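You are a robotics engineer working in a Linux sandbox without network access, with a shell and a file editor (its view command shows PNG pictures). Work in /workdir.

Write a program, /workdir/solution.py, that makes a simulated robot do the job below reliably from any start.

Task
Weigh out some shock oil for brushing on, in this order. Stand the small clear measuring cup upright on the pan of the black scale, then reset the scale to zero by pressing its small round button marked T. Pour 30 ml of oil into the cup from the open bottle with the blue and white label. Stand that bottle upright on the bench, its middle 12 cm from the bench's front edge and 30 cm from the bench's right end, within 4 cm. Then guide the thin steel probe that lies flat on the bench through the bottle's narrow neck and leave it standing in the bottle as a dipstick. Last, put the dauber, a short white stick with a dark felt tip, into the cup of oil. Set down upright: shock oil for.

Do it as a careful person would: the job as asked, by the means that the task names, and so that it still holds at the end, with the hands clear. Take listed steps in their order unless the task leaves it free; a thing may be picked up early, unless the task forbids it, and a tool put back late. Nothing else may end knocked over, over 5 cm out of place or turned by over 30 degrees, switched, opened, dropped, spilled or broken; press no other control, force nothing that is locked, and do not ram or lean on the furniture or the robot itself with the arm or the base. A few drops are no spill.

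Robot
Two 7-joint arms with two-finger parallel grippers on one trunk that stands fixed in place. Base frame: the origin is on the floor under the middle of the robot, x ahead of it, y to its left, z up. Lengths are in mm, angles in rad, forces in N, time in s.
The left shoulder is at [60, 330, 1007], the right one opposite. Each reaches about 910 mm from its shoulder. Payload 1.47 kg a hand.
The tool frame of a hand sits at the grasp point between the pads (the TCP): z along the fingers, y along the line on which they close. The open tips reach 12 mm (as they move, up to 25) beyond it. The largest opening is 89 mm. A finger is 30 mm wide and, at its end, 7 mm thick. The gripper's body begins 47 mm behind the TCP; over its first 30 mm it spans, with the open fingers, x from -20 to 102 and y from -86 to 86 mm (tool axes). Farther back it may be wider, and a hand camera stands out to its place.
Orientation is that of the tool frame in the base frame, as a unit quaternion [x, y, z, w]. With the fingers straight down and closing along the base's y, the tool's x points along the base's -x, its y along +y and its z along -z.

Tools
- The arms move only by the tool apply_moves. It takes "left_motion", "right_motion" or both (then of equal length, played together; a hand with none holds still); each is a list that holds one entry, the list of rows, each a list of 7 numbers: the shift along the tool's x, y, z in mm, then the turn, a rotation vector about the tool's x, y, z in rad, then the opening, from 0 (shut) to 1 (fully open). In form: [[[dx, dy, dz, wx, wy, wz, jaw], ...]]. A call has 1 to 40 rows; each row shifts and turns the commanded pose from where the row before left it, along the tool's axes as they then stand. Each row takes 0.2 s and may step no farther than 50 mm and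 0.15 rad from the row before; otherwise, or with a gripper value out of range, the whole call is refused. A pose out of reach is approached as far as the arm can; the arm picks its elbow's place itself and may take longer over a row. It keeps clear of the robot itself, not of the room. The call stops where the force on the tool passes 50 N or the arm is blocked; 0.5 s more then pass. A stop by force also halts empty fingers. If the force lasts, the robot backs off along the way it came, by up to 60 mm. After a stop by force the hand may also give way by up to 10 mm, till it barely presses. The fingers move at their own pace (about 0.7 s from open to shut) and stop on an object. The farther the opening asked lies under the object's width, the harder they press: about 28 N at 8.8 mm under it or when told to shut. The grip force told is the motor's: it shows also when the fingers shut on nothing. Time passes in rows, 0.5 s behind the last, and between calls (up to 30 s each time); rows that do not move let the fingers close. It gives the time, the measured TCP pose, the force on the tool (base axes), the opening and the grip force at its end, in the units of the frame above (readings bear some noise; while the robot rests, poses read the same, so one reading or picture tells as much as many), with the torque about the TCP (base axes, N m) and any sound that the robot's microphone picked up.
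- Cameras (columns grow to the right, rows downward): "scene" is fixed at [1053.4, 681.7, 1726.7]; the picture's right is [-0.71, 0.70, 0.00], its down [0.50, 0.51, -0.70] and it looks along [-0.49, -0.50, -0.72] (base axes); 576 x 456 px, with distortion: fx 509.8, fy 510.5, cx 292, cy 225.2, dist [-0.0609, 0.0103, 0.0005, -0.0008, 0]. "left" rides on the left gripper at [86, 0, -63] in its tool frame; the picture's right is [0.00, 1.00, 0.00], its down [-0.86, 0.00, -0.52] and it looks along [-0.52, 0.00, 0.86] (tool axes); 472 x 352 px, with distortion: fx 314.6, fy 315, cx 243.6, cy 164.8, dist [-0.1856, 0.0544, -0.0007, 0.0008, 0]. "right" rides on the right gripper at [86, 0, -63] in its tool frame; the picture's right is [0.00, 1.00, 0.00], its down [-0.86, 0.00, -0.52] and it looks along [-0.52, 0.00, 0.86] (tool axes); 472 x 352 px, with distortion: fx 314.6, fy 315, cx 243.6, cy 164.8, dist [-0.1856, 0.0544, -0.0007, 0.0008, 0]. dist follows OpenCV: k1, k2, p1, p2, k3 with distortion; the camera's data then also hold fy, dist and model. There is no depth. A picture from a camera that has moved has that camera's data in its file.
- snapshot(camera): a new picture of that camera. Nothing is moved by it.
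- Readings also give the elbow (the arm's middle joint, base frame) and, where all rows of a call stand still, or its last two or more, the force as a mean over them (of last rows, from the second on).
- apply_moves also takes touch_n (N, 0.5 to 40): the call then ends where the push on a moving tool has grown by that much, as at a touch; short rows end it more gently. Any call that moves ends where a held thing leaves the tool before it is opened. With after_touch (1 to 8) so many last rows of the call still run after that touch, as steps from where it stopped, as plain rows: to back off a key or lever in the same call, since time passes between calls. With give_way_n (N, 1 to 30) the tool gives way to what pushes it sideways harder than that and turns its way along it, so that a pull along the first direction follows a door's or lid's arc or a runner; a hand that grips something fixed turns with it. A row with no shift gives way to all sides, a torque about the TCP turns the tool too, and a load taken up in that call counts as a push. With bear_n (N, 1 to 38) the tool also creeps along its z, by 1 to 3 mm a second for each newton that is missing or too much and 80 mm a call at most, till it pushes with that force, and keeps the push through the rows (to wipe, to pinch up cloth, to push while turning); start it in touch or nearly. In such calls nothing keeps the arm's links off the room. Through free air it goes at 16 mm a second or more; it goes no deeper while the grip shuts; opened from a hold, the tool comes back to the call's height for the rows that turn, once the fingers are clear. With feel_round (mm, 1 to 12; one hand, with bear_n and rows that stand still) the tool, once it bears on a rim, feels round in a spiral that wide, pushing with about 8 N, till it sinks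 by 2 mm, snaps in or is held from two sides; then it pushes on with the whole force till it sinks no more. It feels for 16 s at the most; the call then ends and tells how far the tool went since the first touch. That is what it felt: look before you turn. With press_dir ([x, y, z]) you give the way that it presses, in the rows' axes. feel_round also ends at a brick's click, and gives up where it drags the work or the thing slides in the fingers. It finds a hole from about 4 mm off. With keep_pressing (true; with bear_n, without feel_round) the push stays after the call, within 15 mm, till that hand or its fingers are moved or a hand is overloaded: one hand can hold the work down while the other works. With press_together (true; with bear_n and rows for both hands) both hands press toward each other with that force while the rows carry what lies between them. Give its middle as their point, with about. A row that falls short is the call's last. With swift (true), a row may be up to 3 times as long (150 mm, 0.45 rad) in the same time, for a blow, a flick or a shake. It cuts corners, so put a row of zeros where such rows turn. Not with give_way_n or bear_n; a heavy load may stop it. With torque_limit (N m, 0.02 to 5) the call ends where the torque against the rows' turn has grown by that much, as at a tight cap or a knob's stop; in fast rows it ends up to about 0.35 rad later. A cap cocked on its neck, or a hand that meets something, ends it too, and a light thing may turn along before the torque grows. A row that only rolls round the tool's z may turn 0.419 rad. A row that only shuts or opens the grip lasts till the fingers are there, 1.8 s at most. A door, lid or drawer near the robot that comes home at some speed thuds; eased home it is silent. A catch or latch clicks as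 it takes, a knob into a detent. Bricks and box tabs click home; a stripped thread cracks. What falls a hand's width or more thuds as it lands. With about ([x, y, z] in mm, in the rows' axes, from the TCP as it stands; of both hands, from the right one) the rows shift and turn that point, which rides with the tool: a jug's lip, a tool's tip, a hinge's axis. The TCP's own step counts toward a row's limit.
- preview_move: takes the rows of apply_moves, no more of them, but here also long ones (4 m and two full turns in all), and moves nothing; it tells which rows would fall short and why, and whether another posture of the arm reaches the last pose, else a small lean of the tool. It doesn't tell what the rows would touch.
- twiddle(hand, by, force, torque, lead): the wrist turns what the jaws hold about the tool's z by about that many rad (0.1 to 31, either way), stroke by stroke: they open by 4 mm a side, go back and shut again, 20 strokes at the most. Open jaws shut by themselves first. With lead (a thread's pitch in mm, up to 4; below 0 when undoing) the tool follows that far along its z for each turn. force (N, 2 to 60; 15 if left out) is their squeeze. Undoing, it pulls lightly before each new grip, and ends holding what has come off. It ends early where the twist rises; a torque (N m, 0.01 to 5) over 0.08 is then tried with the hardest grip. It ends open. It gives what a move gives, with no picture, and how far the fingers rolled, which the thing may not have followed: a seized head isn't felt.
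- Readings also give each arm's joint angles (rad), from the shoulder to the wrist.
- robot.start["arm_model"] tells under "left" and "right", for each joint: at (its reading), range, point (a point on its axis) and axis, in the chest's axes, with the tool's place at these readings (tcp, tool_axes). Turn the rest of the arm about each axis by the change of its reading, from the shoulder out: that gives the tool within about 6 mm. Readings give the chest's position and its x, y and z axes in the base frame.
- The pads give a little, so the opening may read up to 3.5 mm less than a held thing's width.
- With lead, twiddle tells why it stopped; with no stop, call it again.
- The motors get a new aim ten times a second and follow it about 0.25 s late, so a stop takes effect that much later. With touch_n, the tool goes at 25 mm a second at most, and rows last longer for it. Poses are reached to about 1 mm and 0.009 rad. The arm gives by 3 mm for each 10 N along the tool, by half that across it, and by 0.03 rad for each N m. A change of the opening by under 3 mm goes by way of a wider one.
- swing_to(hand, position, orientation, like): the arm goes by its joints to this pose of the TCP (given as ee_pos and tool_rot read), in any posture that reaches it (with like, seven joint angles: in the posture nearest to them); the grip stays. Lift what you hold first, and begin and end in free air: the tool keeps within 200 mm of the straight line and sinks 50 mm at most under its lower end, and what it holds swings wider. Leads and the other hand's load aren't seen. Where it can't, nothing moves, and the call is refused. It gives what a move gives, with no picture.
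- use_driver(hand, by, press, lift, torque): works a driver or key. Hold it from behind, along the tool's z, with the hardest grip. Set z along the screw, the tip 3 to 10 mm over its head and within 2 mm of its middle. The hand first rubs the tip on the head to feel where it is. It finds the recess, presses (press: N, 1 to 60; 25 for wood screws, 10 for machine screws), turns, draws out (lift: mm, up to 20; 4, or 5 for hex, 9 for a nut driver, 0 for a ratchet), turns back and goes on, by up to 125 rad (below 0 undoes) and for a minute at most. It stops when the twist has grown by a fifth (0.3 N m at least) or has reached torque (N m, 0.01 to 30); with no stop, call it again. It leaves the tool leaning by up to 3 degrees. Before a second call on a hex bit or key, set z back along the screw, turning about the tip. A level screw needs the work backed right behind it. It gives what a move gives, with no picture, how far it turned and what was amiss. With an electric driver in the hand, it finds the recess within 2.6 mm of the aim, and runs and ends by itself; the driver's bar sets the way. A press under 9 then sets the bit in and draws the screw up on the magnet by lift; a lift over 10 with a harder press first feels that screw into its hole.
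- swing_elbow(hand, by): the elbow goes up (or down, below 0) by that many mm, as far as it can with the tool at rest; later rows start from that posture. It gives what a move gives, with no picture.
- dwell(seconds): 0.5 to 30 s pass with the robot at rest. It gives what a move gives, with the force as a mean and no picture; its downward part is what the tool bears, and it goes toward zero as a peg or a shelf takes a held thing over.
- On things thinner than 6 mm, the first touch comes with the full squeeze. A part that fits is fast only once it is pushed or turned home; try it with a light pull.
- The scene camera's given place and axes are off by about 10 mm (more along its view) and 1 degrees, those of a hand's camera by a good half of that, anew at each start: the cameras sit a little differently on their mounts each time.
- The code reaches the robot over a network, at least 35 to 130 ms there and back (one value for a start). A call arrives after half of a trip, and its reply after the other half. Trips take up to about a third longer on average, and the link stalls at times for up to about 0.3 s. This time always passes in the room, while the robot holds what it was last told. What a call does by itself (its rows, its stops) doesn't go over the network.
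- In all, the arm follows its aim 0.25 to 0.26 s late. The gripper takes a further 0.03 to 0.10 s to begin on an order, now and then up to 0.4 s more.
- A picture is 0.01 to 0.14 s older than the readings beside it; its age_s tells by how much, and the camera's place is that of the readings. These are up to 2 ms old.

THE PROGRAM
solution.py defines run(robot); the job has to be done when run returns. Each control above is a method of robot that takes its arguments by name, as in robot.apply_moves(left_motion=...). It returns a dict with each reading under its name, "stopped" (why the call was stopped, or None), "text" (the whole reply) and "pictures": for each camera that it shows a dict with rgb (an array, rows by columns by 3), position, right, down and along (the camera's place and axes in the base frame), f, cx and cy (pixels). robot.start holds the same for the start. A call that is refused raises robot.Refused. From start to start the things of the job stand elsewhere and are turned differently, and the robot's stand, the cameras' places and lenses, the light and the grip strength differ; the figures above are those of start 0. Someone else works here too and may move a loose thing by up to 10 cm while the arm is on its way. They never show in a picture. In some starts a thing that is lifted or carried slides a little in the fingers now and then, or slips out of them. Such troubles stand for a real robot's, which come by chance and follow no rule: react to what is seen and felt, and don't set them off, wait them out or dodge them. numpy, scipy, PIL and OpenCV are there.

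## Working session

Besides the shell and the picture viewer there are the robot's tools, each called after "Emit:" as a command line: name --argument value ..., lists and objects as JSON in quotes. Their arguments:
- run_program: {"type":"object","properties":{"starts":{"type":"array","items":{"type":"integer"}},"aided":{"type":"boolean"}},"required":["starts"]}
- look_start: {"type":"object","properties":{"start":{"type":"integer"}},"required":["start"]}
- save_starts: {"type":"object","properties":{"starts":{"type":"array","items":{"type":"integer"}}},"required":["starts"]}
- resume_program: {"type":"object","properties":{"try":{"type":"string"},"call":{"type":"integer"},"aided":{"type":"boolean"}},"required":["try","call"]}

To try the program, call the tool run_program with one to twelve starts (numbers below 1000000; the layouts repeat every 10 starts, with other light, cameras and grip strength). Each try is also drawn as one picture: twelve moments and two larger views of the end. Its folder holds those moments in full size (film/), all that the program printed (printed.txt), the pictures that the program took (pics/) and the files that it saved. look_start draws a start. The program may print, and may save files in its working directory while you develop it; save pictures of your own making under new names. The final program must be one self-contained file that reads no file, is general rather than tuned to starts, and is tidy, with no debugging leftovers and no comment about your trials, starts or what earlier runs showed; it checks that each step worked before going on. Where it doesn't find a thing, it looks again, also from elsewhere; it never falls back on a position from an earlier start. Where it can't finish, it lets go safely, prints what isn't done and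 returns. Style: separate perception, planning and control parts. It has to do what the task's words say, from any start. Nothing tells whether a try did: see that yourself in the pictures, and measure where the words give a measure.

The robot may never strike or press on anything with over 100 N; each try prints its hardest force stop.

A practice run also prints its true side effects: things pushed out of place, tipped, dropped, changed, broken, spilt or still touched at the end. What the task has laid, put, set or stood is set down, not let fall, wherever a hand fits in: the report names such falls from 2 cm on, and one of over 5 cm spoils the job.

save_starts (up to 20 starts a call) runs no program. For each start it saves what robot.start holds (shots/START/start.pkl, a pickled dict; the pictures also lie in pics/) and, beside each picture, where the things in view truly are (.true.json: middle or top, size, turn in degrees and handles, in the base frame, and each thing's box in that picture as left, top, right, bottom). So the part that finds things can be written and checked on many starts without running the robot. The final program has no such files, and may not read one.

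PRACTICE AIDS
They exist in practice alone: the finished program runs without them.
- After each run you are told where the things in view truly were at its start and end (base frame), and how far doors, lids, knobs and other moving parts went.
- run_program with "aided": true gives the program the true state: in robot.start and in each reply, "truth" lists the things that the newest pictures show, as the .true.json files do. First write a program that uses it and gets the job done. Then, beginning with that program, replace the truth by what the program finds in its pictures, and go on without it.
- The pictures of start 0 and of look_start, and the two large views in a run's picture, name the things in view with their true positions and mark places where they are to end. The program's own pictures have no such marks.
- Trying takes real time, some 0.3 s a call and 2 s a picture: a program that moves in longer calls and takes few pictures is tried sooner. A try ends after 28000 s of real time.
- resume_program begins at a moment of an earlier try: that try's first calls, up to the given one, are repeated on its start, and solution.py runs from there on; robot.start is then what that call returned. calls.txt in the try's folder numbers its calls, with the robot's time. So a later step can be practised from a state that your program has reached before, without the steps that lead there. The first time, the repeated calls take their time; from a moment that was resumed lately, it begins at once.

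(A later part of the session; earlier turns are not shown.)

```bash
cd /workdir/dev; cat src/23_digits.py src/24_bench.py src/25_things.py
```

```text
# ======================================================================================
# Perception: the scale's reading
# ======================================================================================

GLYPH_ART = """
....::::.... .....::..... ....::::.... ....::::.... .......::... ..::::::::..
..:+####+... ...:+##+.... ..:+#####:.. ..:+#####:.. ......+##+.. .:########+.
..+#######.. ..+#####.... .:########:. .:########:. .....+####.. .+########:.
.:##+..+##:. .+##+###.... .+##+..+##+. .+##:..+##+. ....:####+.. .+##:.......
.+##:..:##+. .:+::###.... .+#+...:###. .+#+...:##+. ....+#+##+.. .+##:.......
.###....###. .....###.... .......:##+. .......:##+. ...:#+:###.. .+##:.:.....
.###....###. .....###.... .......+##+. ......:+##:. ..:##:.+##.. .+#######:..
.##+....+##. .....###.... ......+###.. ....+###+:.. ..+#+..##+.. .+########:.
.##+....+##. .....###.... .....+###:.. ....+###+:.. .:#+...##+.. .+##+::+###.
.###....###. .....###.... ....+##+:... .....:+###:. :##:...##+.. ........###:
.###....###. .....###.... ...+##+..... ........###. +##++++###+: ........+##:
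.+##....##+. .....###.... ..+##+...... .:::....+##: +########### ..:.....+##:
.+##:..:##+. .....###.... .+##+....... :###...:###. :++++++###+: :###...:###:
.:###++###:. .::++###+++. :####++++++. .####++###+. .......###.. .+###:+###+.
..:######:.. .+#########: :##########. .:#######+:. .......###.. .:#######+..
...:+##+:... .:+++++++++: .++++++++++. ...++##+:... .......:+:.. ...:+##+:...

.....:::.... .::::::::::. ....::::.... ....:::..... ............ ............
...+#####:.. .##########. ..:######:.. ..:#####+... ............ ............
..+#######:. .##########. .:########:. .:########.. ............ ............
.:###:.+##+. .......:##+. .+##:..:###. .###+..+##+. ............ ............
.+##:...::.. .......+##:. .###....###. .###...:###. ..:+##+.:++: ............
.###........ ......:##+.. .+##:..:##+. :##+....###. .:######+##: ............
.##+:++++... ......###... .:##+::+##:. :###....###: .###+.:+###: ............
:#########:. .....+##:... ..:######:.. .###:..:###: :###....###: ............
:####+:###+. .....###.... ..+######+.. .+###++####: :##+....+##: ...++++++...
:###:...###. ....+##:.... .+##:..:##+. ..+########: +##+....+##: ...######...
.###....+##: ....###..... :##+....+##: ...:++:.+##. :##+....+##: ...######...
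.###....+##: ...:##+..... :##+....+##: ........###. :##+....+##: ............
.+##:..:###. ...+##:..... :###....###: .:++...:##+. :###...:###: ............
.:###+:###+. ...+##:..... .+##+::+###. .+##+:+###.. .+###::####: ............
..:######+.. ...###:..... .:########:. ..#######:.. .:#####+###: ............
...:+##+:... ...:++...... ...++##++... ...+###+:... ...+++:.+##: ............
"""  # the display's letters, one sign for each square mm
GLYPH_ORDER = "0123456789g-"
DIGIT_PITCH, MINUS_PITCH, UNIT_PITCH = 11.9, 9.5, 18.5  # from the middle of a letter to that of the next
READINGS = range(-60, 100)


@functools.cache
def display_patterns():
    """The ink of each possible reading, at 2 pixels per mm and in three degrees of blur."""
    glyphs = [[[".:+#".index(sign) for sign in row] for row in glyph]
              for block in GLYPH_ART.strip().split("\n\n") for glyph in zip(*map(str.split, block.splitlines()))]
    glyphs = dict(zip(GLYPH_ORDER, np.float32(glyphs)))
    patterns = []
    for number in READINGS:
        pitches = [MINUS_PITCH if sign == "-" else DIGIT_PITCH for sign in str(number)[:-1]] + [UNIT_PITCH]
        middles = np.cumsum([0] + pitches) - sum(pitches) / 2 - 0.5 + 1.2 * (number < 0)
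        ink = sum(cv2.warpAffine(glyphs[sign], np.float32([[2, 0, 2 * middle + 40.5], [0, 2, 0.5]]), (104, 32))
                  for sign, middle in zip(f"{number}g", middles))
        blurred = np.array([cv2.GaussianBlur(ink, (0, 0), blur).ravel() for blur in (0.5, 1.4, 2.4)])
        patterns.append(unit(blurred - blurred.mean(axis=1, keepdims=True)))
    return np.float32(patterns)


def read_display(view, frame):
    """The grams that the display shows, or None if they cannot be read for sure."""
    points = level_grid(frame, np.arange(11.25, -10, -0.5), np.arange(27.25, -27.5, -0.5))
    grey = view.sample(view.rgb[..., 1], points)
    paper = cv2.GaussianBlur(cv2.morphologyEx(grey, cv2.MORPH_CLOSE, np.ones((15, 15))), (0, 0), 2)
    ink = 1 - grey / (paper + 1)
    shifts = np.array([ink[row:row + 32, column:column + 104].ravel() for row in range(5) for column in range(7)])
    shifts = unit(shifts - shifts.mean(axis=1, keepdims=True) + 1e-9)
    misfits = 1 - (display_patterns() @ shifts.T).max(axis=(1, 2))
    best, second = np.argsort(misfits)[:2]
    return READINGS[best] if misfits[best] < min(0.15, 0.8 * misfits[second]) else None


def read_scale(view, frame):
    """The reading of the scale that lies about at `frame`, or None."""
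    sighting = trace_display(view, frame)
    return read_display(view, fit_scale([sighting], frame, view.mount)[0]) if len(sighting.pixels) >= 25 else None


# ======================================================================================
# Perception: the bench
# ======================================================================================

def find_bench(view, room):
    """The frame at the front right corner of the bench top (x inwards, y to the left), or None."""
    grid = level_grid(room.scale, np.arange(-200.0, 240, 2), np.arange(-800.0, -100, 2)) - SCALE_HEIGHT * UP
    shown = view.shows(grid)
    woody = shown & np.all(view.sample(view.tones, grid)[..., :2] > [-0.17, -0.7], axis=-1)
    labels, _ = ndimage.label(ndimage.binary_opening(woody, iterations=3))
    top = labels == np.argmax(np.bincount(labels.ravel(), weights=labels.ravel() > 0))
    front = first_along(top, shown, grid)
    end = first_along(top.T, shown.T, grid.transpose(1, 0, 2))
    if len(front) < 50 or len(end) < 30:
        return None
    yaws = bearing(room.scale[:3, 0]) + np.radians(np.arange(-15, 15, 0.2))
    offsets = [front @ heading(yaw) for yaw in yaws]
    axes = turn(yaws[np.argmax([np.sum(np.abs(each - np.median(each)) < 2) for each in offsets])] * UP)
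    sides = front @ axes[:, 0], end @ axes[:, 1]
    if any(np.median(np.abs(side - np.median(side))) > 4 for side in sides):
        return None
    corner = make_pose(axes @ [*map(np.median, sides), room.top], axes)
    inwards = np.arange(0.0, 40)  # the first stretch may be the bench's front face, which is darker than its top
    strip = level_grid(corner, inwards, np.arange(100.0, 300, 4))
    profile = np.median(view.sample(view.tones, strip)[..., 1], axis=1)
    return shifted(corner, inwards[np.argmax(profile > np.median(profile[-12:]) - 0.1)] * axes[:, 0])


def first_along(mask, shown, grid):
    """The points where `mask` begins in each column, if the stretch before them is in sight."""
    rows, columns = mask.argmax(axis=0), np.arange(mask.shape[1])
    return grid[rows, columns][(rows >= 5) & shown[rows - 5, columns]]

# ======================================================================================
# Perception: cup, bottle, dauber and probe
# ======================================================================================

@dataclass(frozen=True)
class Part:
    """A length of a thing whose outline shows in pictures."""
    low: float
    high: float
    step: tuple            # typical change of yellowness and of log brightness into it; 0 where there is no rule
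    tones: tuple           # its least and greatest yellowness and log brightness, less those of the wood
    kind: str = "solid"    # of a "sleeve" only the near side shows; an upright "clear" part shows both ends whole
    sides: int = 5         # points on each side of the outline
    rounds: int = 16       # points on each end
    depth: float = np.inf  # how far inwards its colour reaches
    glare: float = -0.1    # what a point counts for where the picture is burnt out

    def contrast(self, inside, outside):
        """From -1 to 1: how well the change across the outline suits this part."""
        best = np.max([(inside - outside)[..., i] / step for i, step in enumerate(self.step) if step], axis=0)
        return best / (1 + np.abs(best))

    def has_tones(self, tones):
        least, greatest = np.transpose(self.tones)
        return np.all((tones[..., :2] > least) & (tones[..., :2] < greatest), axis=-1)


BLUE, WHITE, GREY = ((-2, -0.45), (-1.5, 0)), ((-0.55, -0.1), (-0.7, 0.5)), ((-0.43, -0.15), (-0.92, -0.25))
PARTS = {
    CUP: (Part(0, 50, (-0.08, 0.2), ((-0.38, -0.04), (-0.7, 0.1)), "clear", sides=7, rounds=24, glare=0.15),),
    BOTTLE: (Part(82, 85, (-0.3, 0), BLUE, sides=0, rounds=24, depth=1.4),
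             Part(11, 24, (-0.3, 0), BLUE, "sleeve", sides=2),
             Part(27, 56, (-0.1, 0.3), WHITE, rounds=0, glare=0.4)),
    DAUBER: (Part(0, 12.5, (0, -0.3), ((-0.35, 0.1), (-1.7, -0.4)), sides=2),
             Part(20, 70, (-0.1, 0.3), WHITE, sides=8, rounds=8, glare=0.35)),
    PROBE: (Part(0, 76, (-0.12, -0.2), ((-0.5, 0), (-1.5, 0.3)), sides=14, rounds=8, depth=1.2),
            Part(84, 148, (-0.12, -0.2), ((-0.55, 0), (-1.5, 0.5)), sides=12, rounds=12, depth=3)),
}
ON_PAN = {thing: replace(thing, name=f"{thing.name} on the pan") for thing in (CUP, DAUBER)}
PARTS[ON_PAN[CUP]] = (replace(PARTS[CUP][0], tones=GREY),)
PARTS[ON_PAN[DAUBER]] = (replace(PARTS[DAUBER][0], step=(0, 0.2), tones=GREY), PARTS[DAUBER][1])
FAINTEST = {CUP: 0.25, BOTTLE: 0.25, DAUBER: 0.2, PROBE: 0.27}  # least likeness of a thing that is there
# A certainty and a likeness; other things do not reach both.
DOUBTFUL = {CUP: (0.33, 0.22), BOTTLE: (0.21, 0.3), DAUBER: (0.27, 0.34), PROBE: (0.27, 0.31)}
# What a thing stands in at the end, at which height that confines it, its play there, and its greatest lean.
SEATS = {PROBE: (BOTTLE, 96, 4.5, 0.25), DAUBER: (CUP, 0, 7.5, 0.3)}


def outline(thing, part, eyes, upright):
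    """For each eye, in the thing's frame: points, outward directions there, and which are on the outline."""
    eyes = eyes[:, None]
    low_radius, high_radius = thing.radius([part.low, part.high])
    slope = (high_radius - low_radius) / (part.high - part.low)
    aside, towards = np.hypot(eyes[..., 0], eyes[..., 1]), np.arctan2(eyes[..., 1], eyes[..., 0])
    cosine = (low_radius + slope * (eyes[..., 2] - part.low)) / aside
    grazing = np.arccos(np.clip(cosine, -1, 1))

    def on_wall(angles, heights):
        radial = np.stack([np.cos(angles), np.sin(angles), np.zeros_like(angles)], -1)
        heights = np.reshape(heights, (-1, 1))
        return radial * (low_radius + slope * (heights - part.low)) + heights * UP, radial

    heights = part.low + (np.arange(part.sides) + 0.5) / max(part.sides, 1) * (part.high - part.low)
    points, radial = on_wall(towards + grazing * np.repeat([-1, 1], part.sides), np.tile(heights, 2))
    pieces = [(points, radial, np.broadcast_to(np.abs(cosine) < 1, points.shape[:2]))]
    angles = np.linspace(-np.pi, np.pi, part.rounds, endpoint=False)
    near = np.abs(angles) < grazing
    for height, way in ((part.low, -1), (part.high, 1)) if part.rounds else ():
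        points, radial = on_wall(towards + angles, height)
        outward = unit(np.cross(np.cross(UP, radial), eyes - points))
        outward *= np.sign(np.sum(outward * (way * UP if part.kind == "sleeve" else radial), -1, keepdims=True))
        edge = near != (way * (eyes[..., 2] - height) > 0)
        pieces.append((points, outward, {"solid": edge, "sleeve": near, "clear": edge | upright}[part.kind]))
    return [np.concatenate(each, axis=1) for each in zip(*pieces)]


def match(thing, poses, views, slack, strict):
    """The summed contrast along each part's outline, and the number of its points seen, for each pose.

    The outline may be off by `slack`. With `strict`, a point counts only if it has the part's own tones.
    """
    totals, counts = np.zeros((2, len(poses), len(PARTS[thing])))
    for view in views:
        near = np.flatnonzero(view.covers(poses[:, :3, 3] + thing.height / 2 * poses[:, :3, 2], thing.height))
        for some in np.array_split(near, len(near) // 2000 + 1) if len(near) else ():
            axes, feet = poses[some, :3, :3].transpose(0, 2, 1), poses[some, None, :3, 3]
            eyes = np.sum(axes * (view.eye - feet), -1)
            for i, part in enumerate(PARTS[thing]):
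                points, outward, shown = outline(thing, part, eyes, is_upright(poses[0]))
                points, outward = points @ axes + feet, outward @ axes
                depths = view.depth(points)
                step = np.maximum(slack, 1.2 * depths / view.focal[0])[..., None]
                inside = view.sample(view.tones, points - np.minimum(step, part.depth) * outward)
                outside = view.sample(view.tones, points + step * outward)
                shown = shown & (depths > 15) & (np.minimum(inside[..., 2], outside[..., 2]) > depths)
                contrast = part.contrast(inside, outside)
                if strict:
                    contrast = np.where(part.has_tones(inside), contrast, -0.1 + (part.glare + 0.1) * inside[..., 3])
                totals[some, i] += np.sum(contrast * shown, axis=1)
                counts[some, i] += shown.sum(axis=1)
    return totals, counts


def likeness(thing, poses, views, slack=0.0, strict=False):
    """From -1 to 1 for each pose; the few points of a hardly seen outline count for little."""
    totals, counts = match(thing, poses, views, slack, strict)
    return totals.sum(axis=1) / (counts.sum(axis=1) + 12)


def certainty(thing, pose, views):
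    """How well the least convincing part of the thing shows at `pose`, in its own tones."""
    totals, counts = match(thing, pose[None], views, 3.0, True)
    return np.min(totals / (counts + 3)) * counts.sum() / (counts.sum() + 15)


def refine(thing, views, to_poses, values, steps, strain=lambda trials: 0):
    """Search ever finer grids round `values`, which `to_poses` turns into poses. Returns the rating and the values."""
    offsets = np.array(list(itertools.product((0, -1, 1, -2, 2), repeat=len(values)))) * steps
    for share in (1, 0.5, 0.25):
        trials = values + share * offsets
        ratings = likeness(thing, to_poses(trials), views, 1.5 * share) - strain(trials)
        values = trials[np.argmax(ratings)]
    return ratings.max(), values


def peaks(ratings, places, count, apart=12):
    """The best few of the places, whose first two values are a position, that lie apart from each other."""
    ratings = ratings.copy()
    for _ in range(count):
        best = places[np.argmax(ratings)]
        ratings[np.linalg.norm(places[:, :2] - best[:2], axis=1) < apart] = -np.inf
        yield best


def stack_poses(positions, x_axes, z_axes):
    poses = np.tile(np.eye(4), (len(positions), 1, 1))
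    poses[:, :3, 0], poses[:, :3, 1], poses[:, :3, 2], poses[:, :3, 3] = (
        x_axes, np.cross(z_axes, x_axes), z_axes, positions)
    return poses


def standing(room, places):
    """Upright poses at the places (x, y)."""
    return stack_poses(room.grounded(np.pad(places, ((0, 0), (0, 1)))), heading(0), UP)


def lying(room, thing, places):
    """Lying poses, x downwards, at the places: x and y of the middle, and the bearing from the foot to the top."""
    level = np.c_[np.cos(places[:, 2]), np.sin(places[:, 2]), np.zeros(len(places))]
    slope = (thing.lying[1] - thing.lying[0]) / thing.height
    axes, middles = unit(level + slope * UP), room.grounded(places) + np.mean(thing.lying) * UP
    return stack_poses(middles - thing.height / 2 * axes, unit(slope * level - UP), axes)


def is_upright(pose):
    return pose[2, 2] > 0.9


def grid_round(centre, reach, step):
    span = np.arange(-reach, reach + 1e-6, step)
    return np.array(list(itertools.product(span, span))) + centre[:2]


def standing_candidates(thing, views, room, places):
    to_poses = functools.partial(standing, room)
    starts = peaks(likeness(thing, to_poses(places), views, 3.0, strict=True), places, 6)
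    return [to_poses(refine(thing, views, to_poses, place, 1.5)[1][None])[0] for place in starts]


def lying_candidates(thing, views, room, places):
    starts = peaks(likeness(thing, lying(room, thing, places), views, 3.0, strict=True), places, 4, 20)
    return [track_lying(thing, views, room, place)[1] for place in starts]


def oddness(grid, views):
    """From 0 to 1 for each point: how much greyer or darker than the wood it shows."""
    shown = np.array([view.shows(grid) for view in views])
    odd = [np.clip((view.sample(view.tones, grid)[..., :2] / [-0.15, -0.6]).max(axis=-1), 0, 1) for view in views]
    return np.float32(np.sum(odd * shown, axis=0) / np.maximum(shown.sum(axis=0), 1))


def lying_places(thing, views, room):
    """Places where the thing's shape from above, turned some way, fits a map of what differs from the wood."""
    grid = room.work_area(2) + np.mean(thing.lying) * UP
    odd = oddness(grid, views)
    smear = 1.5 + np.mean(thing.lying) / 2      # by slanting views and shadows
    aloofness = 2.0 if thing is PROBE else 1.2  # the probe needs wood on both sides, or any edge would do
    span = 2.0 * np.arange(-(thing.height // 4 + 12), thing.height // 4 + 13)
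    patch = level_grid(make_pose(np.zeros(3), room.scale[:3, :3]), span, span)
    yaws = np.arange(0, 2 * np.pi, 7 / thing.height)
    scores = []
    for yaw in yaws:
        along, across = patch @ heading(yaw), patch @ heading(yaw + np.pi / 2)
        beyond = np.maximum(np.abs(across) - thing.radius(along + thing.height / 2), np.abs(along) - thing.height / 2)
        inside, round_it = np.clip(0.5 - beyond / 2, 0, 1), (beyond > smear) & (beyond < smear + 7)
        shape = np.float32(inside / inside.sum() - aloofness * round_it / round_it.sum())
        scores.append(cv2.filter2D(odd, -1, shape, borderType=cv2.BORDER_REPLICATE))
    scores, spots = np.reshape(scores, (len(yaws), -1)).T, grid.reshape(-1, 3)[:, :2]
    best = peaks(scores.max(axis=1), np.c_[spots, range(len(spots))], 30, 15)
    return np.array([[*spot, yaw] for x, y, index in best for spot in grid_round([x, y], 6, 3)
                     for yaw in yaws[np.argsort(-scores[int(index)])[:24]]])


def track_lying(thing, views, room, place):
    def strain(trials):
        return np.abs(trials - place) @ [0.001, 0.001, 0.0015 * thing.height]

    to_poses, steps = functools.partial(lying, room, thing), np.array([1.5, 1.5, 3 / thing.height])
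    trials = np.array([[*spot, place[2] + spin * steps[2]]
                       for spot in grid_round(place, 15, 3) for spin in range(-6, 7, 2)])
    best = trials[np.argmax(likeness(thing, to_poses(trials), views, 3.0) - strain(trials))]
    rating, best = refine(thing, views, to_poses, best, steps, strain)
    return rating, to_poses(best[None])[0]


def track_standing(thing, views, room, place):
    to_poses, places = functools.partial(standing, room), grid_round(place, 18, 3)
    starts = peaks(likeness(thing, to_poses(places), views, 3.0), places, 3)
    rating, place = max((refine(thing, views, to_poses, each, 1.5) for each in starts), key=rating_of)
    return rating, to_poses(place[None])[0]


def track_thing(thing, views, room, pose):
    """The thing's pose near `pose`, or None if it does not show there."""
    middle = thing.middle(pose)
    looks = ON_PAN.get(thing, thing) if room.on_scale(middle) else thing
    if is_upright(pose):
        rating, pose = track_standing(looks, views, room, middle)
    else:
        rating, pose = track_lying(looks, views, room, np.append(middle[:2], bearing(pose[:3, 2])))
    return pose if rating > FAINTEST[thing] else None


def surest(thing, views, poses, least):
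    """The most convincing of the poses, or None if its certainty and its likeness are not above `least`."""
    certainties = np.array([certainty(thing, pose, views) for pose in poses])
    likenesses = np.array([likeness(thing, pose[None], views)[0] for pose in poses])
    passes = (certainties > least[0]) & (likenesses > least[1])
    ratings = passes + 0.5 * certainties + likenesses
    best = np.argmax(ratings)
    rivals = [i for i, pose in enumerate(poses)  # from one side a standing thing passes for a lying one
              if is_upright(pose) and certainties[i] > 0.75 * certainties[best]
              and np.linalg.norm((pose - poses[best])[:2, 3]) < 40]
    best = max(rivals, key=lambda i: ratings[i], default=best)
    return poses[best] if passes[best] else None


def right_way_round(pose, views, room):
    """The lying probe's pose, turned end for end unless the half that is taken for its handle is the stouter one."""
    odd = oddness(level_grid(pose[:, [2, 1, 0, 3]], np.linspace(10, 140, 28), np.linspace(-4.5, 4.5, 10)), views)
    if odd[16:].mean() > 1.15 * odd[:12].mean():
        return pose
    return track_lying(PROBE, views, room, np.append(PROBE.middle(pose)[:2], bearing(-pose[:3, 2])))[1]


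def has_wood_round_it(thing, pose, views):
    ring = (thing.radius(0) + 9) * np.array([[heading(angle) for angle in np.arange(16) * np.pi / 8]])
    return oddness(pose[:3, 3] + ring, views).mean() < 0.7


def bench_candidates(thing, views, room):
    poses = lying_candidates(thing, views, room, lying_places(thing, views, room))
    if thing is PROBE:
        return [right_way_round(pose, views, room) for pose in poses]
    others = standing_candidates(thing, views, room, room.work_area(4).reshape(-1, 3)[:, :2])
    return poses + [pose for pose in others if has_wood_round_it(thing, pose, views)]


def pan_candidates(thing, views, room):
    spots = grid_round(carry(room.scale, PAN), 80, 4)
    places = np.array([[*spot, yaw] for spot in spots for yaw in np.arange(0, 2 * np.pi, 0.2)])
    return lying_candidates(thing, views, room, places) + standing_candidates(thing, views, room, spots)


def find_seated(thing, views, things):
    """The pose of the probe if it stands out of the bottle, or of the dauber if it stands in the cup; else None."""
    holder, height, play, lean = SEATS[thing]
    if holder not in things:
        return None
    offsets, leans = grid_round(np.zeros(2), play, 1.5), grid_round(np.zeros(2), lean, 0.05)
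    axes = np.tile(unit(np.c_[leans, np.ones(len(leans))]), (len(offsets), 1))
    feet = np.repeat(np.c_[offsets, np.full(len(offsets), height + 2)], len(leans), axis=0) - height * axes
    poses = stack_poses(things[holder][:3, 3] + feet, unit(np.cross([0, 1, 0], axes)), axes)
    totals, counts = match(thing, poses, views, 1.5, strict=False)
    ratings = totals[:, -1] / (counts[:, -1] + 5)
    return poses[np.argmax(ratings)] if ratings.max() > 0.33 else None


def find_thing(thing, views, room, found, grams, leniency):
    """The thing's pose anywhere, or None.

    `found` holds the poses of other things, and `grams` is the weight on the scale that may be this thing's.
    """
    def is_possible(pose):
        apart = all(other.distance(place, thing.middle(pose)[None]) > 0 for other, place in found.items())
        return apart and (is_upright(pose) or grams < 2.5 * CUP_GRAMS)  # a cup that holds oil stands

    def search(looks, candidates, least):
        poses = list(filter(is_possible, candidates(looks, beside, room)))
        return surest(looks, beside, poses, least) if poses else None

    beside, weighed = views, grams > 3
    for other, place in found.items():
        beside = [view.behind(other.balls(place)) for view in beside]
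    least = np.multiply(leniency, DOUBTFUL[thing])
    pose = None if thing is CUP and weighed else search(thing, bench_candidates, least)
    if pose is None and (thing is PROBE or thing is DAUBER and weighed):
        pose = find_seated(thing, views, found)
    return search(ON_PAN[thing], pan_candidates, (0.2, 0.2)) if pose is None and weighed else pose


def track_held(thing, views, tool, held):
    """The pose in the tool frame, near `held`, of a thing that may have slid or turned between the pads, or None."""
    pivot = carry(held, np.dot(15 * UP - held[:3, 3], held[:3, 2]) * UP)

    def to_poses(trials):  # a trial holds shifts along the thing, across it and towards a pad, and a turn
        turns = Rotation.from_rotvec(np.outer(trials[:, 3], [0, 1, 0])).as_matrix()
        feet = pivot + trials[:, [1, 2, 0]] @ held[:3, :3].T + turns @ (held[:3, 3] - pivot)
        return tool @ stack_poses(feet, turns @ held[:3, 0], turns @ held[:3, 2])

    def strain(trials):
        return np.abs(trials) @ [0.0005, 0, 0.004, 0.25] + 0.001 * trials[:, 1] ** 2

    steps = np.array([1.5, 1.5, 1.0, 1.5 / thing.height])
    spins = np.linspace(-0.36, 0.36, 2 * (thing.height // 10) + 1)
    trials = np.array(list(itertools.product(np.arange(-48, 13, 3), np.arange(-9, 10, 3), [0], spins)))
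    starts = peaks(likeness(thing, to_poses(trials), views, 2.5) - strain(trials), trials, 2)
    rating, values = max((refine(thing, views, to_poses, each, steps, strain) for each in [np.zeros(4), *starts]),
                         key=rating_of)
    if rating < 0.18:
        return None
    if rating < likeness(thing, (tool @ held)[None], views, 1.0)[0] + 0.02:
        return held
    return np.linalg.inv(tool) @ to_poses(values[None])[0]
```

```bash
cd /workdir/dev; cat src/30_plan.py src/32_steps.py
```

```text
# ======================================================================================
# Planning: the arms and the room
# ======================================================================================

class Chain:
    """Kinematics of one arm, from the model that the robot hands out."""

    EASE = np.array([0, 0, 0.4, 0, 0.15, 0, 0.01])  # pull of each joint towards zero
    MARGIN = np.array([0.4] * 6 + [0.14])           # liked distance from each joint's ends

    def __init__(self, model, chest):
        self.points = carry(chest, model["point"])
        self.axes = unit(np.array(model["axis"]) @ chest[:3, :3].T)
        self.at = np.array(model["at"])
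        self.low, self.high = np.array(model["range"]).T
        self.tool = chest @ make_pose(model["tcp"], np.array(model["tool_axes"]).T)
        self.shoulder = self.points[0]

    def forward(self, joints):
        """The tool's pose, and a point on and the direction of each joint's axis."""
        rotation, shift = np.eye(3), np.zeros(3)
        points, axes = np.empty((7, 3)), np.empty((7, 3))
        for i, change in enumerate(joints - self.at):
            points[i], axes[i] = rotation @ self.points[i] + shift, rotation @ self.axes[i]
            rotation = rotation @ turn(self.axes[i] * change)
            shift = points[i] - rotation @ self.points[i]
        return make_pose(shift, rotation) @ self.tool, points, axes

    def solve(self, pose, joints, rounds=10, easing=0):
        """Joint angles for `pose` by the least motion from `joints`, as the arm finds them, or None."""
        for i in range(rounds + easing):
            tool, points, axes = self.forward(joints)
            error = np.r_[(pose[:3, 3] - tool[:3, 3]) / 300, cv2.Rodrigues(pose[:3, :3] @ tool[:3, :3].T)[0].ravel()]
            size = np.linalg.norm(error)
            if size < 3e-3 and i >= easing:
                return joints
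            jacobian = np.vstack([np.cross(axes, tool[:3, 3] - points).T / 300, axes.T])
            inverse = jacobian.T @ np.linalg.inv(jacobian @ jacobian.T + (1e-4 + 0.05 * size) * np.eye(6))
            step = inverse @ error
            if i < easing:
                step += self.easing_step(joints, np.linalg.svd(jacobian)[2][-1])
            joints = np.clip(joints + step / max(1.0, 2 * np.abs(step).max()), self.low, self.high)
        return None

    def easing_step(self, joints, free):
        """A step along `free`, which leaves the tool in place, to less twist and away from the joints' ends."""
        excess = joints - np.clip(joints, self.low + self.MARGIN, self.high - self.MARGIN)
        pull, stiffness = self.EASE * joints + 20 * excess, self.EASE + 20 * (excess != 0)
        return free * np.clip(-0.6 * (free @ pull) / (free ** 2 @ stiffness + 0.05), -0.25, 0.25)

    def easy_postures(self, pose):
        """Joint angles for `pose` with the elbow up and the wrist little twisted: none, one, or one each way round."""
        seed = np.array([0, 0.2, 0, 1.8, 0, 0, 0])
        seed[0] = bearing(pose[:3, 3] - 150 * pose[:3, 2] - self.shoulder) * np.sign(self.axes[0][2])
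        for joint, angles in ((5, np.linspace(-1.2, 1.6, 5)), (6, np.linspace(-2.8, 2.8, 7))):
            tries = [np.where(np.arange(7) == joint, angle, seed) for angle in angles]
            column = 2 if joint == 5 else 0
            seed = max(tries, key=lambda joints: self.forward(joints)[0][:3, column] @ pose[:3, column])
        seeds = [seed] + [seed * [1, 1, 1, 1, 1, 1, -1]] * int(abs(seed[6]) > 2.7)
        postures = [self.solve(pose, seed, easing=16) for seed in seeds]
        return [joints for joints in postures if joints is not None]

    def slack(self, joints):
        """1 if the arm is well away from its joints' ends and from full stretch, down to 0 if it is there."""
        ends = np.minimum(joints - self.low, self.high - joints) / self.MARGIN
        return min(1.0, ends.min(), (joints[3] - 0.5) / 0.5)

    @staticmethod
    def is_folded(joints):
        """True if the wrist bends the hand's camera nearer to the forearm than a swing allows."""
        return -joints[5] * np.cos(joints[6]) > 0.9

    def balls(self, joints):
        """Forearm and wrist as balls (x, y, z, radius) in the base frame."""
        _, points, axes = self.forward(joints)
        forearm = np.linspace(points[3], points[5], 6)
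        wrist = points[5] + np.outer([-55, 0, 55], axes[5])
        return np.vstack([np.c_[forearm, np.full(6, 60)], np.c_[wrist, np.full(3, 50)]])


def box_distance(local, half):
    beyond = np.abs(local) - half
    return np.linalg.norm(np.maximum(beyond, 0), axis=1) + np.minimum(beyond.max(axis=1), 0)


class Room:
    """What is known of the bench and the things on it."""

    def __init__(self):
        self.scale = None  # frame in the middle of the scale's display
        self.bench = None  # frame at the front right corner of the bench top: x inwards, y to the left
        self.things = {}  # Thing -> pose, for the things that no hand holds
        self.clutter = BOTTLE.height  # height kept free everywhere; lowered once the things are found

    @property
    def top(self):
        return self.scale[2, 3] - SCALE_HEIGHT

    def work_area(self, step):
        """A grid on the part of the bench top where the things may be."""
        return level_grid(self.scale, np.arange(-50.0, 306, step), np.arange(-490.0, 680, step)) - SCALE_HEIGHT * UP

    def by_scale(self, points):
        return (points - self.scale[:3, 3]) @ self.scale[:3, :3]

    def on_scale(self, points):
        return np.all(np.abs(self.by_scale(points) - SCALE_MIDDLE)[..., :2] < SCALE_HALF[:2], axis=-1)

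    def grounded(self, points):
        """The points, put down on the scale or on the bench."""
        return points * [1, 1, 0] + (self.top + SCALE_HEIGHT * self.on_scale(points))[..., None] * UP

    def distance(self, points, skip, clutter):
        """Distance of each point from the nearest obstacle."""
        local = self.by_scale(points)
        above = points[:, 2] - self.top - clutter
        if self.bench is not None:
            in_front = (self.bench[:3, 3] - points) @ self.bench[:3, 0] - 10
            above = np.where(in_front > 0, np.hypot(in_front, np.maximum(above, 0)), above)
        spans = [above, box_distance(local - SCALE_MIDDLE, SCALE_HALF),
                 box_distance(local - [1000 + CROWDED_FROM, 0, 0], [1000, 2000, 140])]
        spans += [thing.distance(pose, points) for thing, pose in self.things.items() if thing not in skip]
        return np.min(spans, axis=0)


class Cloud:
    """An obstacle made of balls."""

    def __init__(self, balls):
        self.radii, self.tree = np.append(balls[:, 3], 0), cKDTree(balls[:, :3])

    def distance(self, points):
        spans, nearest = self.tree.query(points, k=4, distance_upper_bound=200)
        return (spans - self.radii[nearest]).min(axis=1)


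@dataclass
class Load:
    thing: Thing
    grip: "Grip"
    pose: np.ndarray    # of the thing in the tool frame
    origin: np.ndarray  # the pose that it was taken from

    def tool_pose(self, pose):
        """Where the tool must be for the thing to be at `pose`."""
        return pose @ np.linalg.inv(self.pose)

    def stays_upright(self):
        return self.thing in (CUP, BOTTLE) and is_upright(self.origin)

    def spills(self, tool):
        return self.thing is BOTTLE and (tool @ self.pose)[2, 2] < -0.06

    def slide(self):
        """How far the thing has slid from where the pads took it."""
        return np.linalg.norm(carry(self.pose, self.grip.height * UP) - self.grip.pad)


@dataclass
class Way:
    """Straight moves through `corners`, as simulated."""
    corners: list
    first_joints: np.ndarray
    joints: np.ndarray
    clearance: float
    slack: float
    pour: "Pour" = None  # if the way is that of a pour

    @property
    def merit(self):
        return min(self.clearance, 20) / 20 + self.slack


@dataclass(frozen=True)
class Mover:
    """Checks the moves of one arm while the other one rests."""
    chain: Chain
    room: Room
    other: Cloud
    gap: float
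    load: Load
    clutter: float
    skip: tuple = ()  # things that the hand may come close to
    into: tuple = ()  # things that only the load may come close to

    def but(self, **changes):
        return replace(self, **changes)

    def balls(self, pose, joints):
        """Hand, arm and load as balls in the base frame."""
        hand = hand_balls(round(self.gap))
        balls = [np.c_[carry(pose, hand[:, :3]), hand[:, 3]]]
        if joints is not None:
            balls.append(self.chain.balls(joints))
        if self.load is not None:
            balls.append(np.pad(carry(pose @ self.load.pose, self.load.thing.skin()), ((0, 0), (0, 1))))
        return np.vstack(balls)

    def clearance(self, pose, joints):
        """Least distance from the room and, less a margin, from the other arm; there is none where oil would spill."""
        if self.load and self.load.spills(pose) and CUP not in self.into:
            return -100.0
        balls = self.balls(pose, joints)
        own = len(balls) - (len(self.load.thing.skin()) if self.load else 0)
        sparse = np.vstack([balls[::7], balls[balls[:, 3] > 20]])
        spans = [self.room.distance(balls[:own, :3], self.skip, self.clutter) - balls[:own, 3],
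                 self.other.distance(sparse[:, :3]) - sparse[:, 3] - 20]
        if self.load:
            spans.append(self.room.distance(balls[own:, :3], self.skip + self.into, self.clutter))
        return np.concatenate(spans).min()

    def follow(self, joints, start, corners, least=-np.inf):
        """The way through `corners`, or None if the arm cannot keep to it with `least` clearance."""
        first_joints, clearance, slack = joints, np.inf, np.inf
        for before, goal in zip([start] + corners, corners):
            for pose in steps_between(before, goal, 20, 0.09):
                previous, joints = joints, self.chain.solve(pose, joints)
                if joints is None or np.abs(joints - previous).max() > 0.4:
                    return None
                clearance = min(clearance, self.clearance(pose, joints))
                slack = min(slack, self.chain.slack(joints))
                if clearance < least:
                    return None
        return Way(corners, first_joints, joints, clearance, slack)

    def easy_ways(self, corners, least):
        """The clear ways through `corners` that begin at the first one in an easy posture."""
        if self.clearance(corners[0], None) < least:
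            return []
        ways = [self.follow(joints, corners[0], corners, least) for joints in self.chain.easy_postures(corners[0])]
        return [way for way in ways if way and way.slack > 0.25]

    def route(self, joints, start, goal):
        """The lowest clear way to `goal`, or None."""
        wanted = min(22, self.clearance(start, joints) - 1.5, max(self.clearance(goal, None) - 1.5, 3))
        ends = np.array([start[2, 3], goal[2, 3]])
        lifts = [(0, 0)] + [ends.max() + rise - ends for rise in (0, 30, 60, 100, 150)] + [(80, 0), (0, 80)]
        for lift in lifts:
            corners = [shifted(pose, rise * UP) for pose, rise in zip((start, goal), lift) if rise > 1] + [goal]
            way = self.follow(joints, start, corners, wanted)
            if way and way.slack > min(0.2, self.chain.slack(joints) - 0.05):
                return way
        return None

    def swept(self, joints, corners):
        """Balls that fill the space which arm, hand and load take at `corners`."""
        balls = []
        for pose in corners:
            posture = self.chain.solve(pose, joints, rounds=30)
            joints = joints if posture is None else posture
            balls.append(self.balls(pose, joints))
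        return np.vstack(balls)

    def can_swing(self, joints, goal_joints):
        """True if the move by the joints stays clear of everything and within what the robot allows."""
        between = np.linspace(joints, goal_joints, 16)
        poses = [self.chain.forward(angles)[0] for angles in between]
        path = np.array(poses)[:, :3, 3]
        bulge = cKDTree(np.linspace(path[0], path[-1], 50)).query(path)[0].max()
        sag = path[[0, -1], 2].min() - path[:, 2].min()
        return (bulge < 180 and sag < 40 and not any(map(Chain.is_folded, between))
                and all(clearance > 45 for clearance in map(self.clearance, poses, between)))

    def glide(self, rise, descent):
        """The tool's way in a swing between the ends of two ways, as straight moves, or None."""
        count = int(np.abs(descent.joints - rise.joints).max() / 0.15) + 2
        corners = [self.chain.forward(joints)[0] for joints in np.linspace(rise.joints, descent.joints, count)[1:-1]]
        return self.follow(rise.joints, rise.corners[-1], corners + descent.corners, least=30)

    def ways_out(self, joints, pose):
        """Straight ways from `pose` to places in free air where a swing can begin or end, the shortest first."""
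        home = -heading(bearing(pose[:3, 3] - self.chain.shoulder))
        least = min(20, self.clearance(pose, joints) - 1.5)
        changes = itertools.product((200, 270), (0, 110), (0, 0.4, -0.4, 0.8))
        for height, back, dip in sorted(changes, key=lambda change: np.abs(change) @ [1, 0.8, 150]):
            out = shifted(pose, max(20, self.room.top + height - pose[2, 3]) * UP + back * home)
            way = self.follow(joints, pose, [out @ make_pose(np.zeros(3), turn([0, -dip, 0]))], least)
            if way and way.slack > min(0.2, self.chain.slack(joints) - 0.05) and not Chain.is_folded(way.joints):
                yield way

    def sees(self, eye, targets):
        """True if neither the other arm nor a thing is between `eye` and the targets."""
        lines = np.linspace(eye[None], targets + 30 * unit(eye - targets), 30).reshape(-1, 3)
        spans = [thing.distance(pose, lines) for thing, pose in self.room.things.items() if thing not in self.skip]
        return np.min(spans + [self.other.distance(lines) - 4]) > 2


# ======================================================================================
# Planning: travel, looks, grasps, set-downs and the pour
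# ======================================================================================

@dataclass
class Swing:
    """A move by the joints."""
    pose: np.ndarray
    joints: np.ndarray


def plan_travel(mover, joints, start, way, may_swing=True):
    """Ways and swings that bring the arm to the beginning of `way`, able to go along it, or None."""
    goal = way.corners[0]

    def leads_on(approach):
        onward = approach and mover.follow(approach.joints, approach.corners[-1], way.corners)
        return onward and onward.slack > 0.2

    def detours(*counts):
        for count in counts:
            yield from itertools.product(itertools.islice(mover.ways_out(joints, start), count),
                                         itertools.islice(mover.ways_out(way.first_joints, goal), count))

    direct = mover.route(joints, start, goal)
    straight = [direct] if leads_on(direct) else None
    if mover.load and mover.load.stays_upright() or straight and np.abs(direct.joints - way.first_joints).max() < 0.45:
        return straight
    for rise, descent in detours(1, 4, 16) if may_swing else ():
        if mover.can_swing(rise.joints, descent.joints):
            return [rise, Swing(descent.corners[0], descent.joints), replace(way, corners=[goal])]
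    for rise, descent in () if straight else detours(3):
        if leads_on(glide := mover.glide(rise, descent)):
            return [rise, glide, replace(way, corners=[goal])]
    return straight


@dataclass(frozen=True)
class Look:
    """A wish for a picture. Angles are degrees; the yaw counts from the arm's own direction."""
    yaw: float
    pitch: float
    distance: float
    roll: float = 0.0
    spot: tuple = (0.0, -0.15)  # where the target is to show: tangents to the right and down


def plan_looks(mover, camera, target, wish, spread):
    """Places from which `camera` sees the points `target + spread`, the nearest to `wish` first."""
    outward = bearing(target - mover.chain.shoulder)
    changes = itertools.product((0, -15, 15, -30, 30, -50, 50), (0, 12, -10, 25), (0, 35, 70, 120))
    for yaw, pitch, farther in sorted(changes, key=lambda change: np.abs(change) @ [1, 1.1, 0.45]):
        axes = tool_axes(outward + np.radians(wish.yaw + yaw), *np.radians([wish.pitch + pitch, wish.roll]))
        sight = carry(camera, (wish.distance + farther) * unit([*wish.spot, 1]))
        pose = make_pose(target - axes @ sight, axes)
        if mover.sees(carry(pose, camera[:3, 3]), target + spread):
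            yield from mover.easy_ways([pose], least=22)


@dataclass(frozen=True)
class Grip:
    """How a thing is taken."""
    height: float       # on the thing's axis
    pad: tuple          # the point of the tool frame that is put there
    pitches: tuple      # degrees by which the fingers point towards the thing's foot, the best first
    gap: float          # for the approach
    opening: float      # asked for while holding
    width: float        # that the fingers read while holding
    release: float      # opening that sets the thing free
    short: float = 0.0  # the hand stops this much too high and feels for the bench from there
    lean: float = 0.0   # the thing is set down leaning away from the hand, which keeps the wrist high


STANDING_GRIPS = {
    CUP: Grip(47, (0, 0, 0), (65, 75, 55, 85), 76, 42, 47.5, 70),
    BOTTLE: Grip(46, (0, 0, 0), (27, 35, 45), 80, 20, 34.7, 70),
    DAUBER: Grip(60, (-7, 0, 18.5), (68, 58, 78, 48), 50, 0, 10.5, 30),
}
LYING_GRIPS = {
    CUP: Grip(40, (0, 0, 12), (35, 45), 76, 41, 46, 70),
    BOTTLE: Grip(50, (0, 0, 15), (27, 35), 66, 20, 34.7, 66),
    DAUBER: Grip(60, (-9, 0, 19), (0,), 36, 0, 10.5, 30, short=5, lean=0.24),
    PROBE: Grip(122, (0, 0, 22), (0,), 34, 0, 6.7, 30, short=5),
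}
TURNING_GRIPS = {thing: replace(grip, pitches=(0, -25, 25, -45), short=2.2 * grip.short)
                 for thing, grip in LYING_GRIPS.items()}  # these serve only to turn a lying thing round
LIFT = 45.0  # how far a thing is raised before it is carried off


def grip_for(thing, pose):
    return (STANDING_GRIPS if is_upright(pose) else LYING_GRIPS)[thing]


def best_first(rated):
    return [choice for _, choice in sorted(rated, key=rating_of)]


def approach_start(grasp, room):
    """Where the hand waits, above all things, before it goes down to `grasp`."""
    dip = min(np.pi / 2, np.arcsin(-np.clip(grasp[2, 2], -1, 1)) + np.radians(25))
    rise = room.top + BOTTLE.height + 50 - grasp[2, 3]
    return shifted(grasp, max(rise, 50) * (UP - heading(bearing(grasp[:3, 2])) / np.tan(dip)))


def grasp_pose(thing, pose, yaw, degrees):
    """For a standing thing `yaw` is that of the hand; for a lying one it tells how far askew the hand is."""
    axes = tool_axes(0, np.radians(degrees))
    axes = turn(yaw * UP) @ (axes if is_upright(pose) else pose[:3, :3] @ axes)
    grip = grip_for(thing, pose)
    return make_pose(carry(pose, grip.height * UP) - axes @ grip.pad, axes)


def plan_grasps(mover, thing, grip, plan_onward):
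    """Clear ways down to grasps, the best first, from which the arm can go on as `plan_onward` wants."""
    pose = mover.room.things[thing]
    reaching = mover.but(gap=grip.gap, clutter=0, skip=(thing,))
    if is_upright(pose):
        outward = bearing(pose[:3, 3] - mover.chain.shoulder)
        yaws = [(outward + aside, 0.15 * aside ** 2) for aside in np.radians(np.arange(-105, 106, 15))]
    else:
        yaws = [(askew, 2 * abs(askew)) for askew in np.radians([0, -4, 4, -8, 8])]
    rated = []
    for rank, pitch in enumerate(grip.pitches):
        held = centred(np.linalg.inv(grasp_pose(thing, pose, yaws[0][0], pitch)) @ pose)
        loaded = mover.but(gap=grip.width, load=Load(thing, grip, held, pose), skip=(thing,))
        onward = plan_onward(loaded)[:6]
        for yaw, against in yaws if onward else ():
            grasp = shifted(grasp_pose(thing, pose, yaw, pitch), grip.short * UP)
            start = approach_start(grasp, mover.room)
            ways = reaching.easy_ways([start, grasp], least=4)
            if not ways and not is_upright(pose):
                ways = reaching.easy_ways([part_way(start, grasp, 0.55), grasp], least=4)
            for way in ways:
                cost = 0.12 * rank + against + 0.2 * abs(way.joints[2]) - way.merit - onward[0].slack
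                rated.append((cost, (way, loaded, onward)))
    for way, loaded, onward in best_first(rated):
        lifted = shifted(way.corners[-1], LIFT * UP)
        lift = loaded.follow(way.joints, way.corners[-1], [lifted])
        if lift and any(plan_travel(loaded, lift.joints, lifted, each) for each in onward):
            yield way


def centred(pose):
    """A thing's pose in the tool frame once the pads have closed on it: its axis lies midway between them."""
    axis = unit(pose[:3, 2] * [1, 0, 1])
    return make_pose(pose[:3, 3] * [1, 0, 1], np.column_stack([np.cross([0, -1, 0], axis), [0, -1, 0], axis]))


def upright(load, foot, yaw):
    """Tool pose that holds the load upright on `foot`, with the hand turned to `yaw`."""
    pose = load.tool_pose(np.eye(4))
    pose = make_pose(np.zeros(3), turn(-load.grip.lean * pose[:3, 1])) @ pose
    return make_pose(foot, turn((yaw - tool_yaw(pose)) * UP)) @ pose


def plan_set_downs(mover, foot, hover, into=()):
    """Clear ways on which the load goes down by `hover` to `foot` and the hand withdraws, the best first."""
    outward = bearing(foot - mover.chain.shoulder)
    level_hand = abs(mover.load.pose[2, 2]) < 0.25
    favoured = -1.3 * np.sign(mover.chain.shoulder[1]) if level_hand else 0  # a level hand comes from the side
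    below = mover.but(load=None, gap=mover.load.grip.release, clutter=0, skip=mover.skip + into)
    rated = []
    for aside in np.radians(np.arange(-90, 91, 15)):
        goal = upright(mover.load, foot, outward + aside)
        for way in below.easy_ways([shifted(goal, hover * UP), goal, withdrawn(goal, mover.room)], least=4):
            rated.append((0.3 * (aside - favoured) ** 2 - way.merit, way))
    return best_first(rated)


def plan_lay_downs(mover):
    """Clear ways down to where the load can lie well apart, with its top rather towards the arm, the best first."""
    room, load = mover.room, mover.load
    others = np.array([pose[:3, 3] for thing, pose in room.things.items() if thing is not load.thing])
    rated = []
    for aside, spin in itertools.product((190, 260, 330, 400), np.radians([0, -40, 40, -80, 80])):
        spot = carry(room.scale, [35, np.sign(mover.chain.shoulder[1]) * aside, 0])
        place = [*spot[:2], bearing(mover.chain.shoulder - spot) + spin]
        goal = load.tool_pose(lying(room, load.thing, np.array([place]))[0])
        space = min(np.linalg.norm(others - spot, axis=1).min(), 160)
        corners = [shifted(goal, LIFT * UP), goal, withdrawn(goal, room)]
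        for way in mover.but(clutter=-CLUTTER_HEIGHT).easy_ways(corners, least=4):
            rated.append((0.3 * spin ** 2 - space / 50 - way.slack, way))
    return best_first(rated)


def withdrawn(pose, room):
    """Where the open hand goes when it has let go at `pose`."""
    return shifted(pose, -60 * pose[:3, 2]) if pose[2, 2] > -0.2 else approach_start(pose, room)


def plan_presses(mover, button):
    """Clear ways on which the shut fingers come straight down to just above `button`, the best first."""
    outward = bearing(button - mover.chain.shoulder)
    rated = []
    for aside in np.radians(np.arange(-60, 61, 15)):
        close = make_pose(button + (finger_reach(0) + 5) * UP, tool_axes(outward + aside, np.pi / 2))
        for way in mover.but(gap=0, clutter=0).easy_ways([shifted(close, 70 * UP), close], least=4):
            rated.append((0.15 * aside ** 2 - way.merit, way))
    return best_first(rated)


@dataclass(frozen=True)
class Pour:
    """The bottle tilts towards `azimuth`, from an upright pose with the hand turned to `yaw`."""
    azimuth: float
    yaw: float

    STEEPEST = 104.0  # degrees of tilt

    def pose(self, load, cup, degrees):
        """Tool pose that holds the bottle's lip over the cup."""
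        tilt, forward = np.radians(degrees), heading(self.azimuth)
        above = np.interp(degrees, (0, 20, 40, 55, 70, 85, 100), (92, 80, 62, 40, 22, 15, 11))
        short = np.interp(degrees, (0, 20, 40, 55, 70, 100), (58, 42, 26, 14, 9, 6))
        lip = cup[:3, 3] + (CUP.height + above) * UP - short * forward
        standing = upright(load, -BOTTLE.height * UP - BOTTLE.radius(BOTTLE.height) * forward, self.yaw)
        return make_pose(lip, turn(tilt * np.cross(UP, forward))) @ standing

    def sweep(self, load, cup, first=0.0, last=STEEPEST, step=8.0):
        count = int(np.ceil(abs(last - first) / step)) + 1
        return [self.pose(load, cup, degrees) for degrees in np.linspace(first, last, count)]


def plan_pours(mover):
    """Clear ways through a whole pour, the best first."""
    cup = mover.room.things[CUP]
    outward = bearing(cup[:3, 3] - mover.chain.shoulder)
    inward = -np.sign(mover.chain.shoulder[1])
    rated = []
    for aside, across in itertools.product(np.radians([-20, -5, 10, 25, 40, 55]), np.radians([30, 45, 60, 75])):
        pour = Pour(outward + inward * (aside + across), outward + inward * aside)
        for way in mover.but(into=(CUP,), clutter=10).easy_ways(pour.sweep(mover.load, cup), least=10):
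            rated.append((0.2 * (aside - 0.5) ** 2 + 0.4 * (across - 0.9) ** 2 - way.merit, replace(way, pour=pour)))
    return best_first(rated)
```

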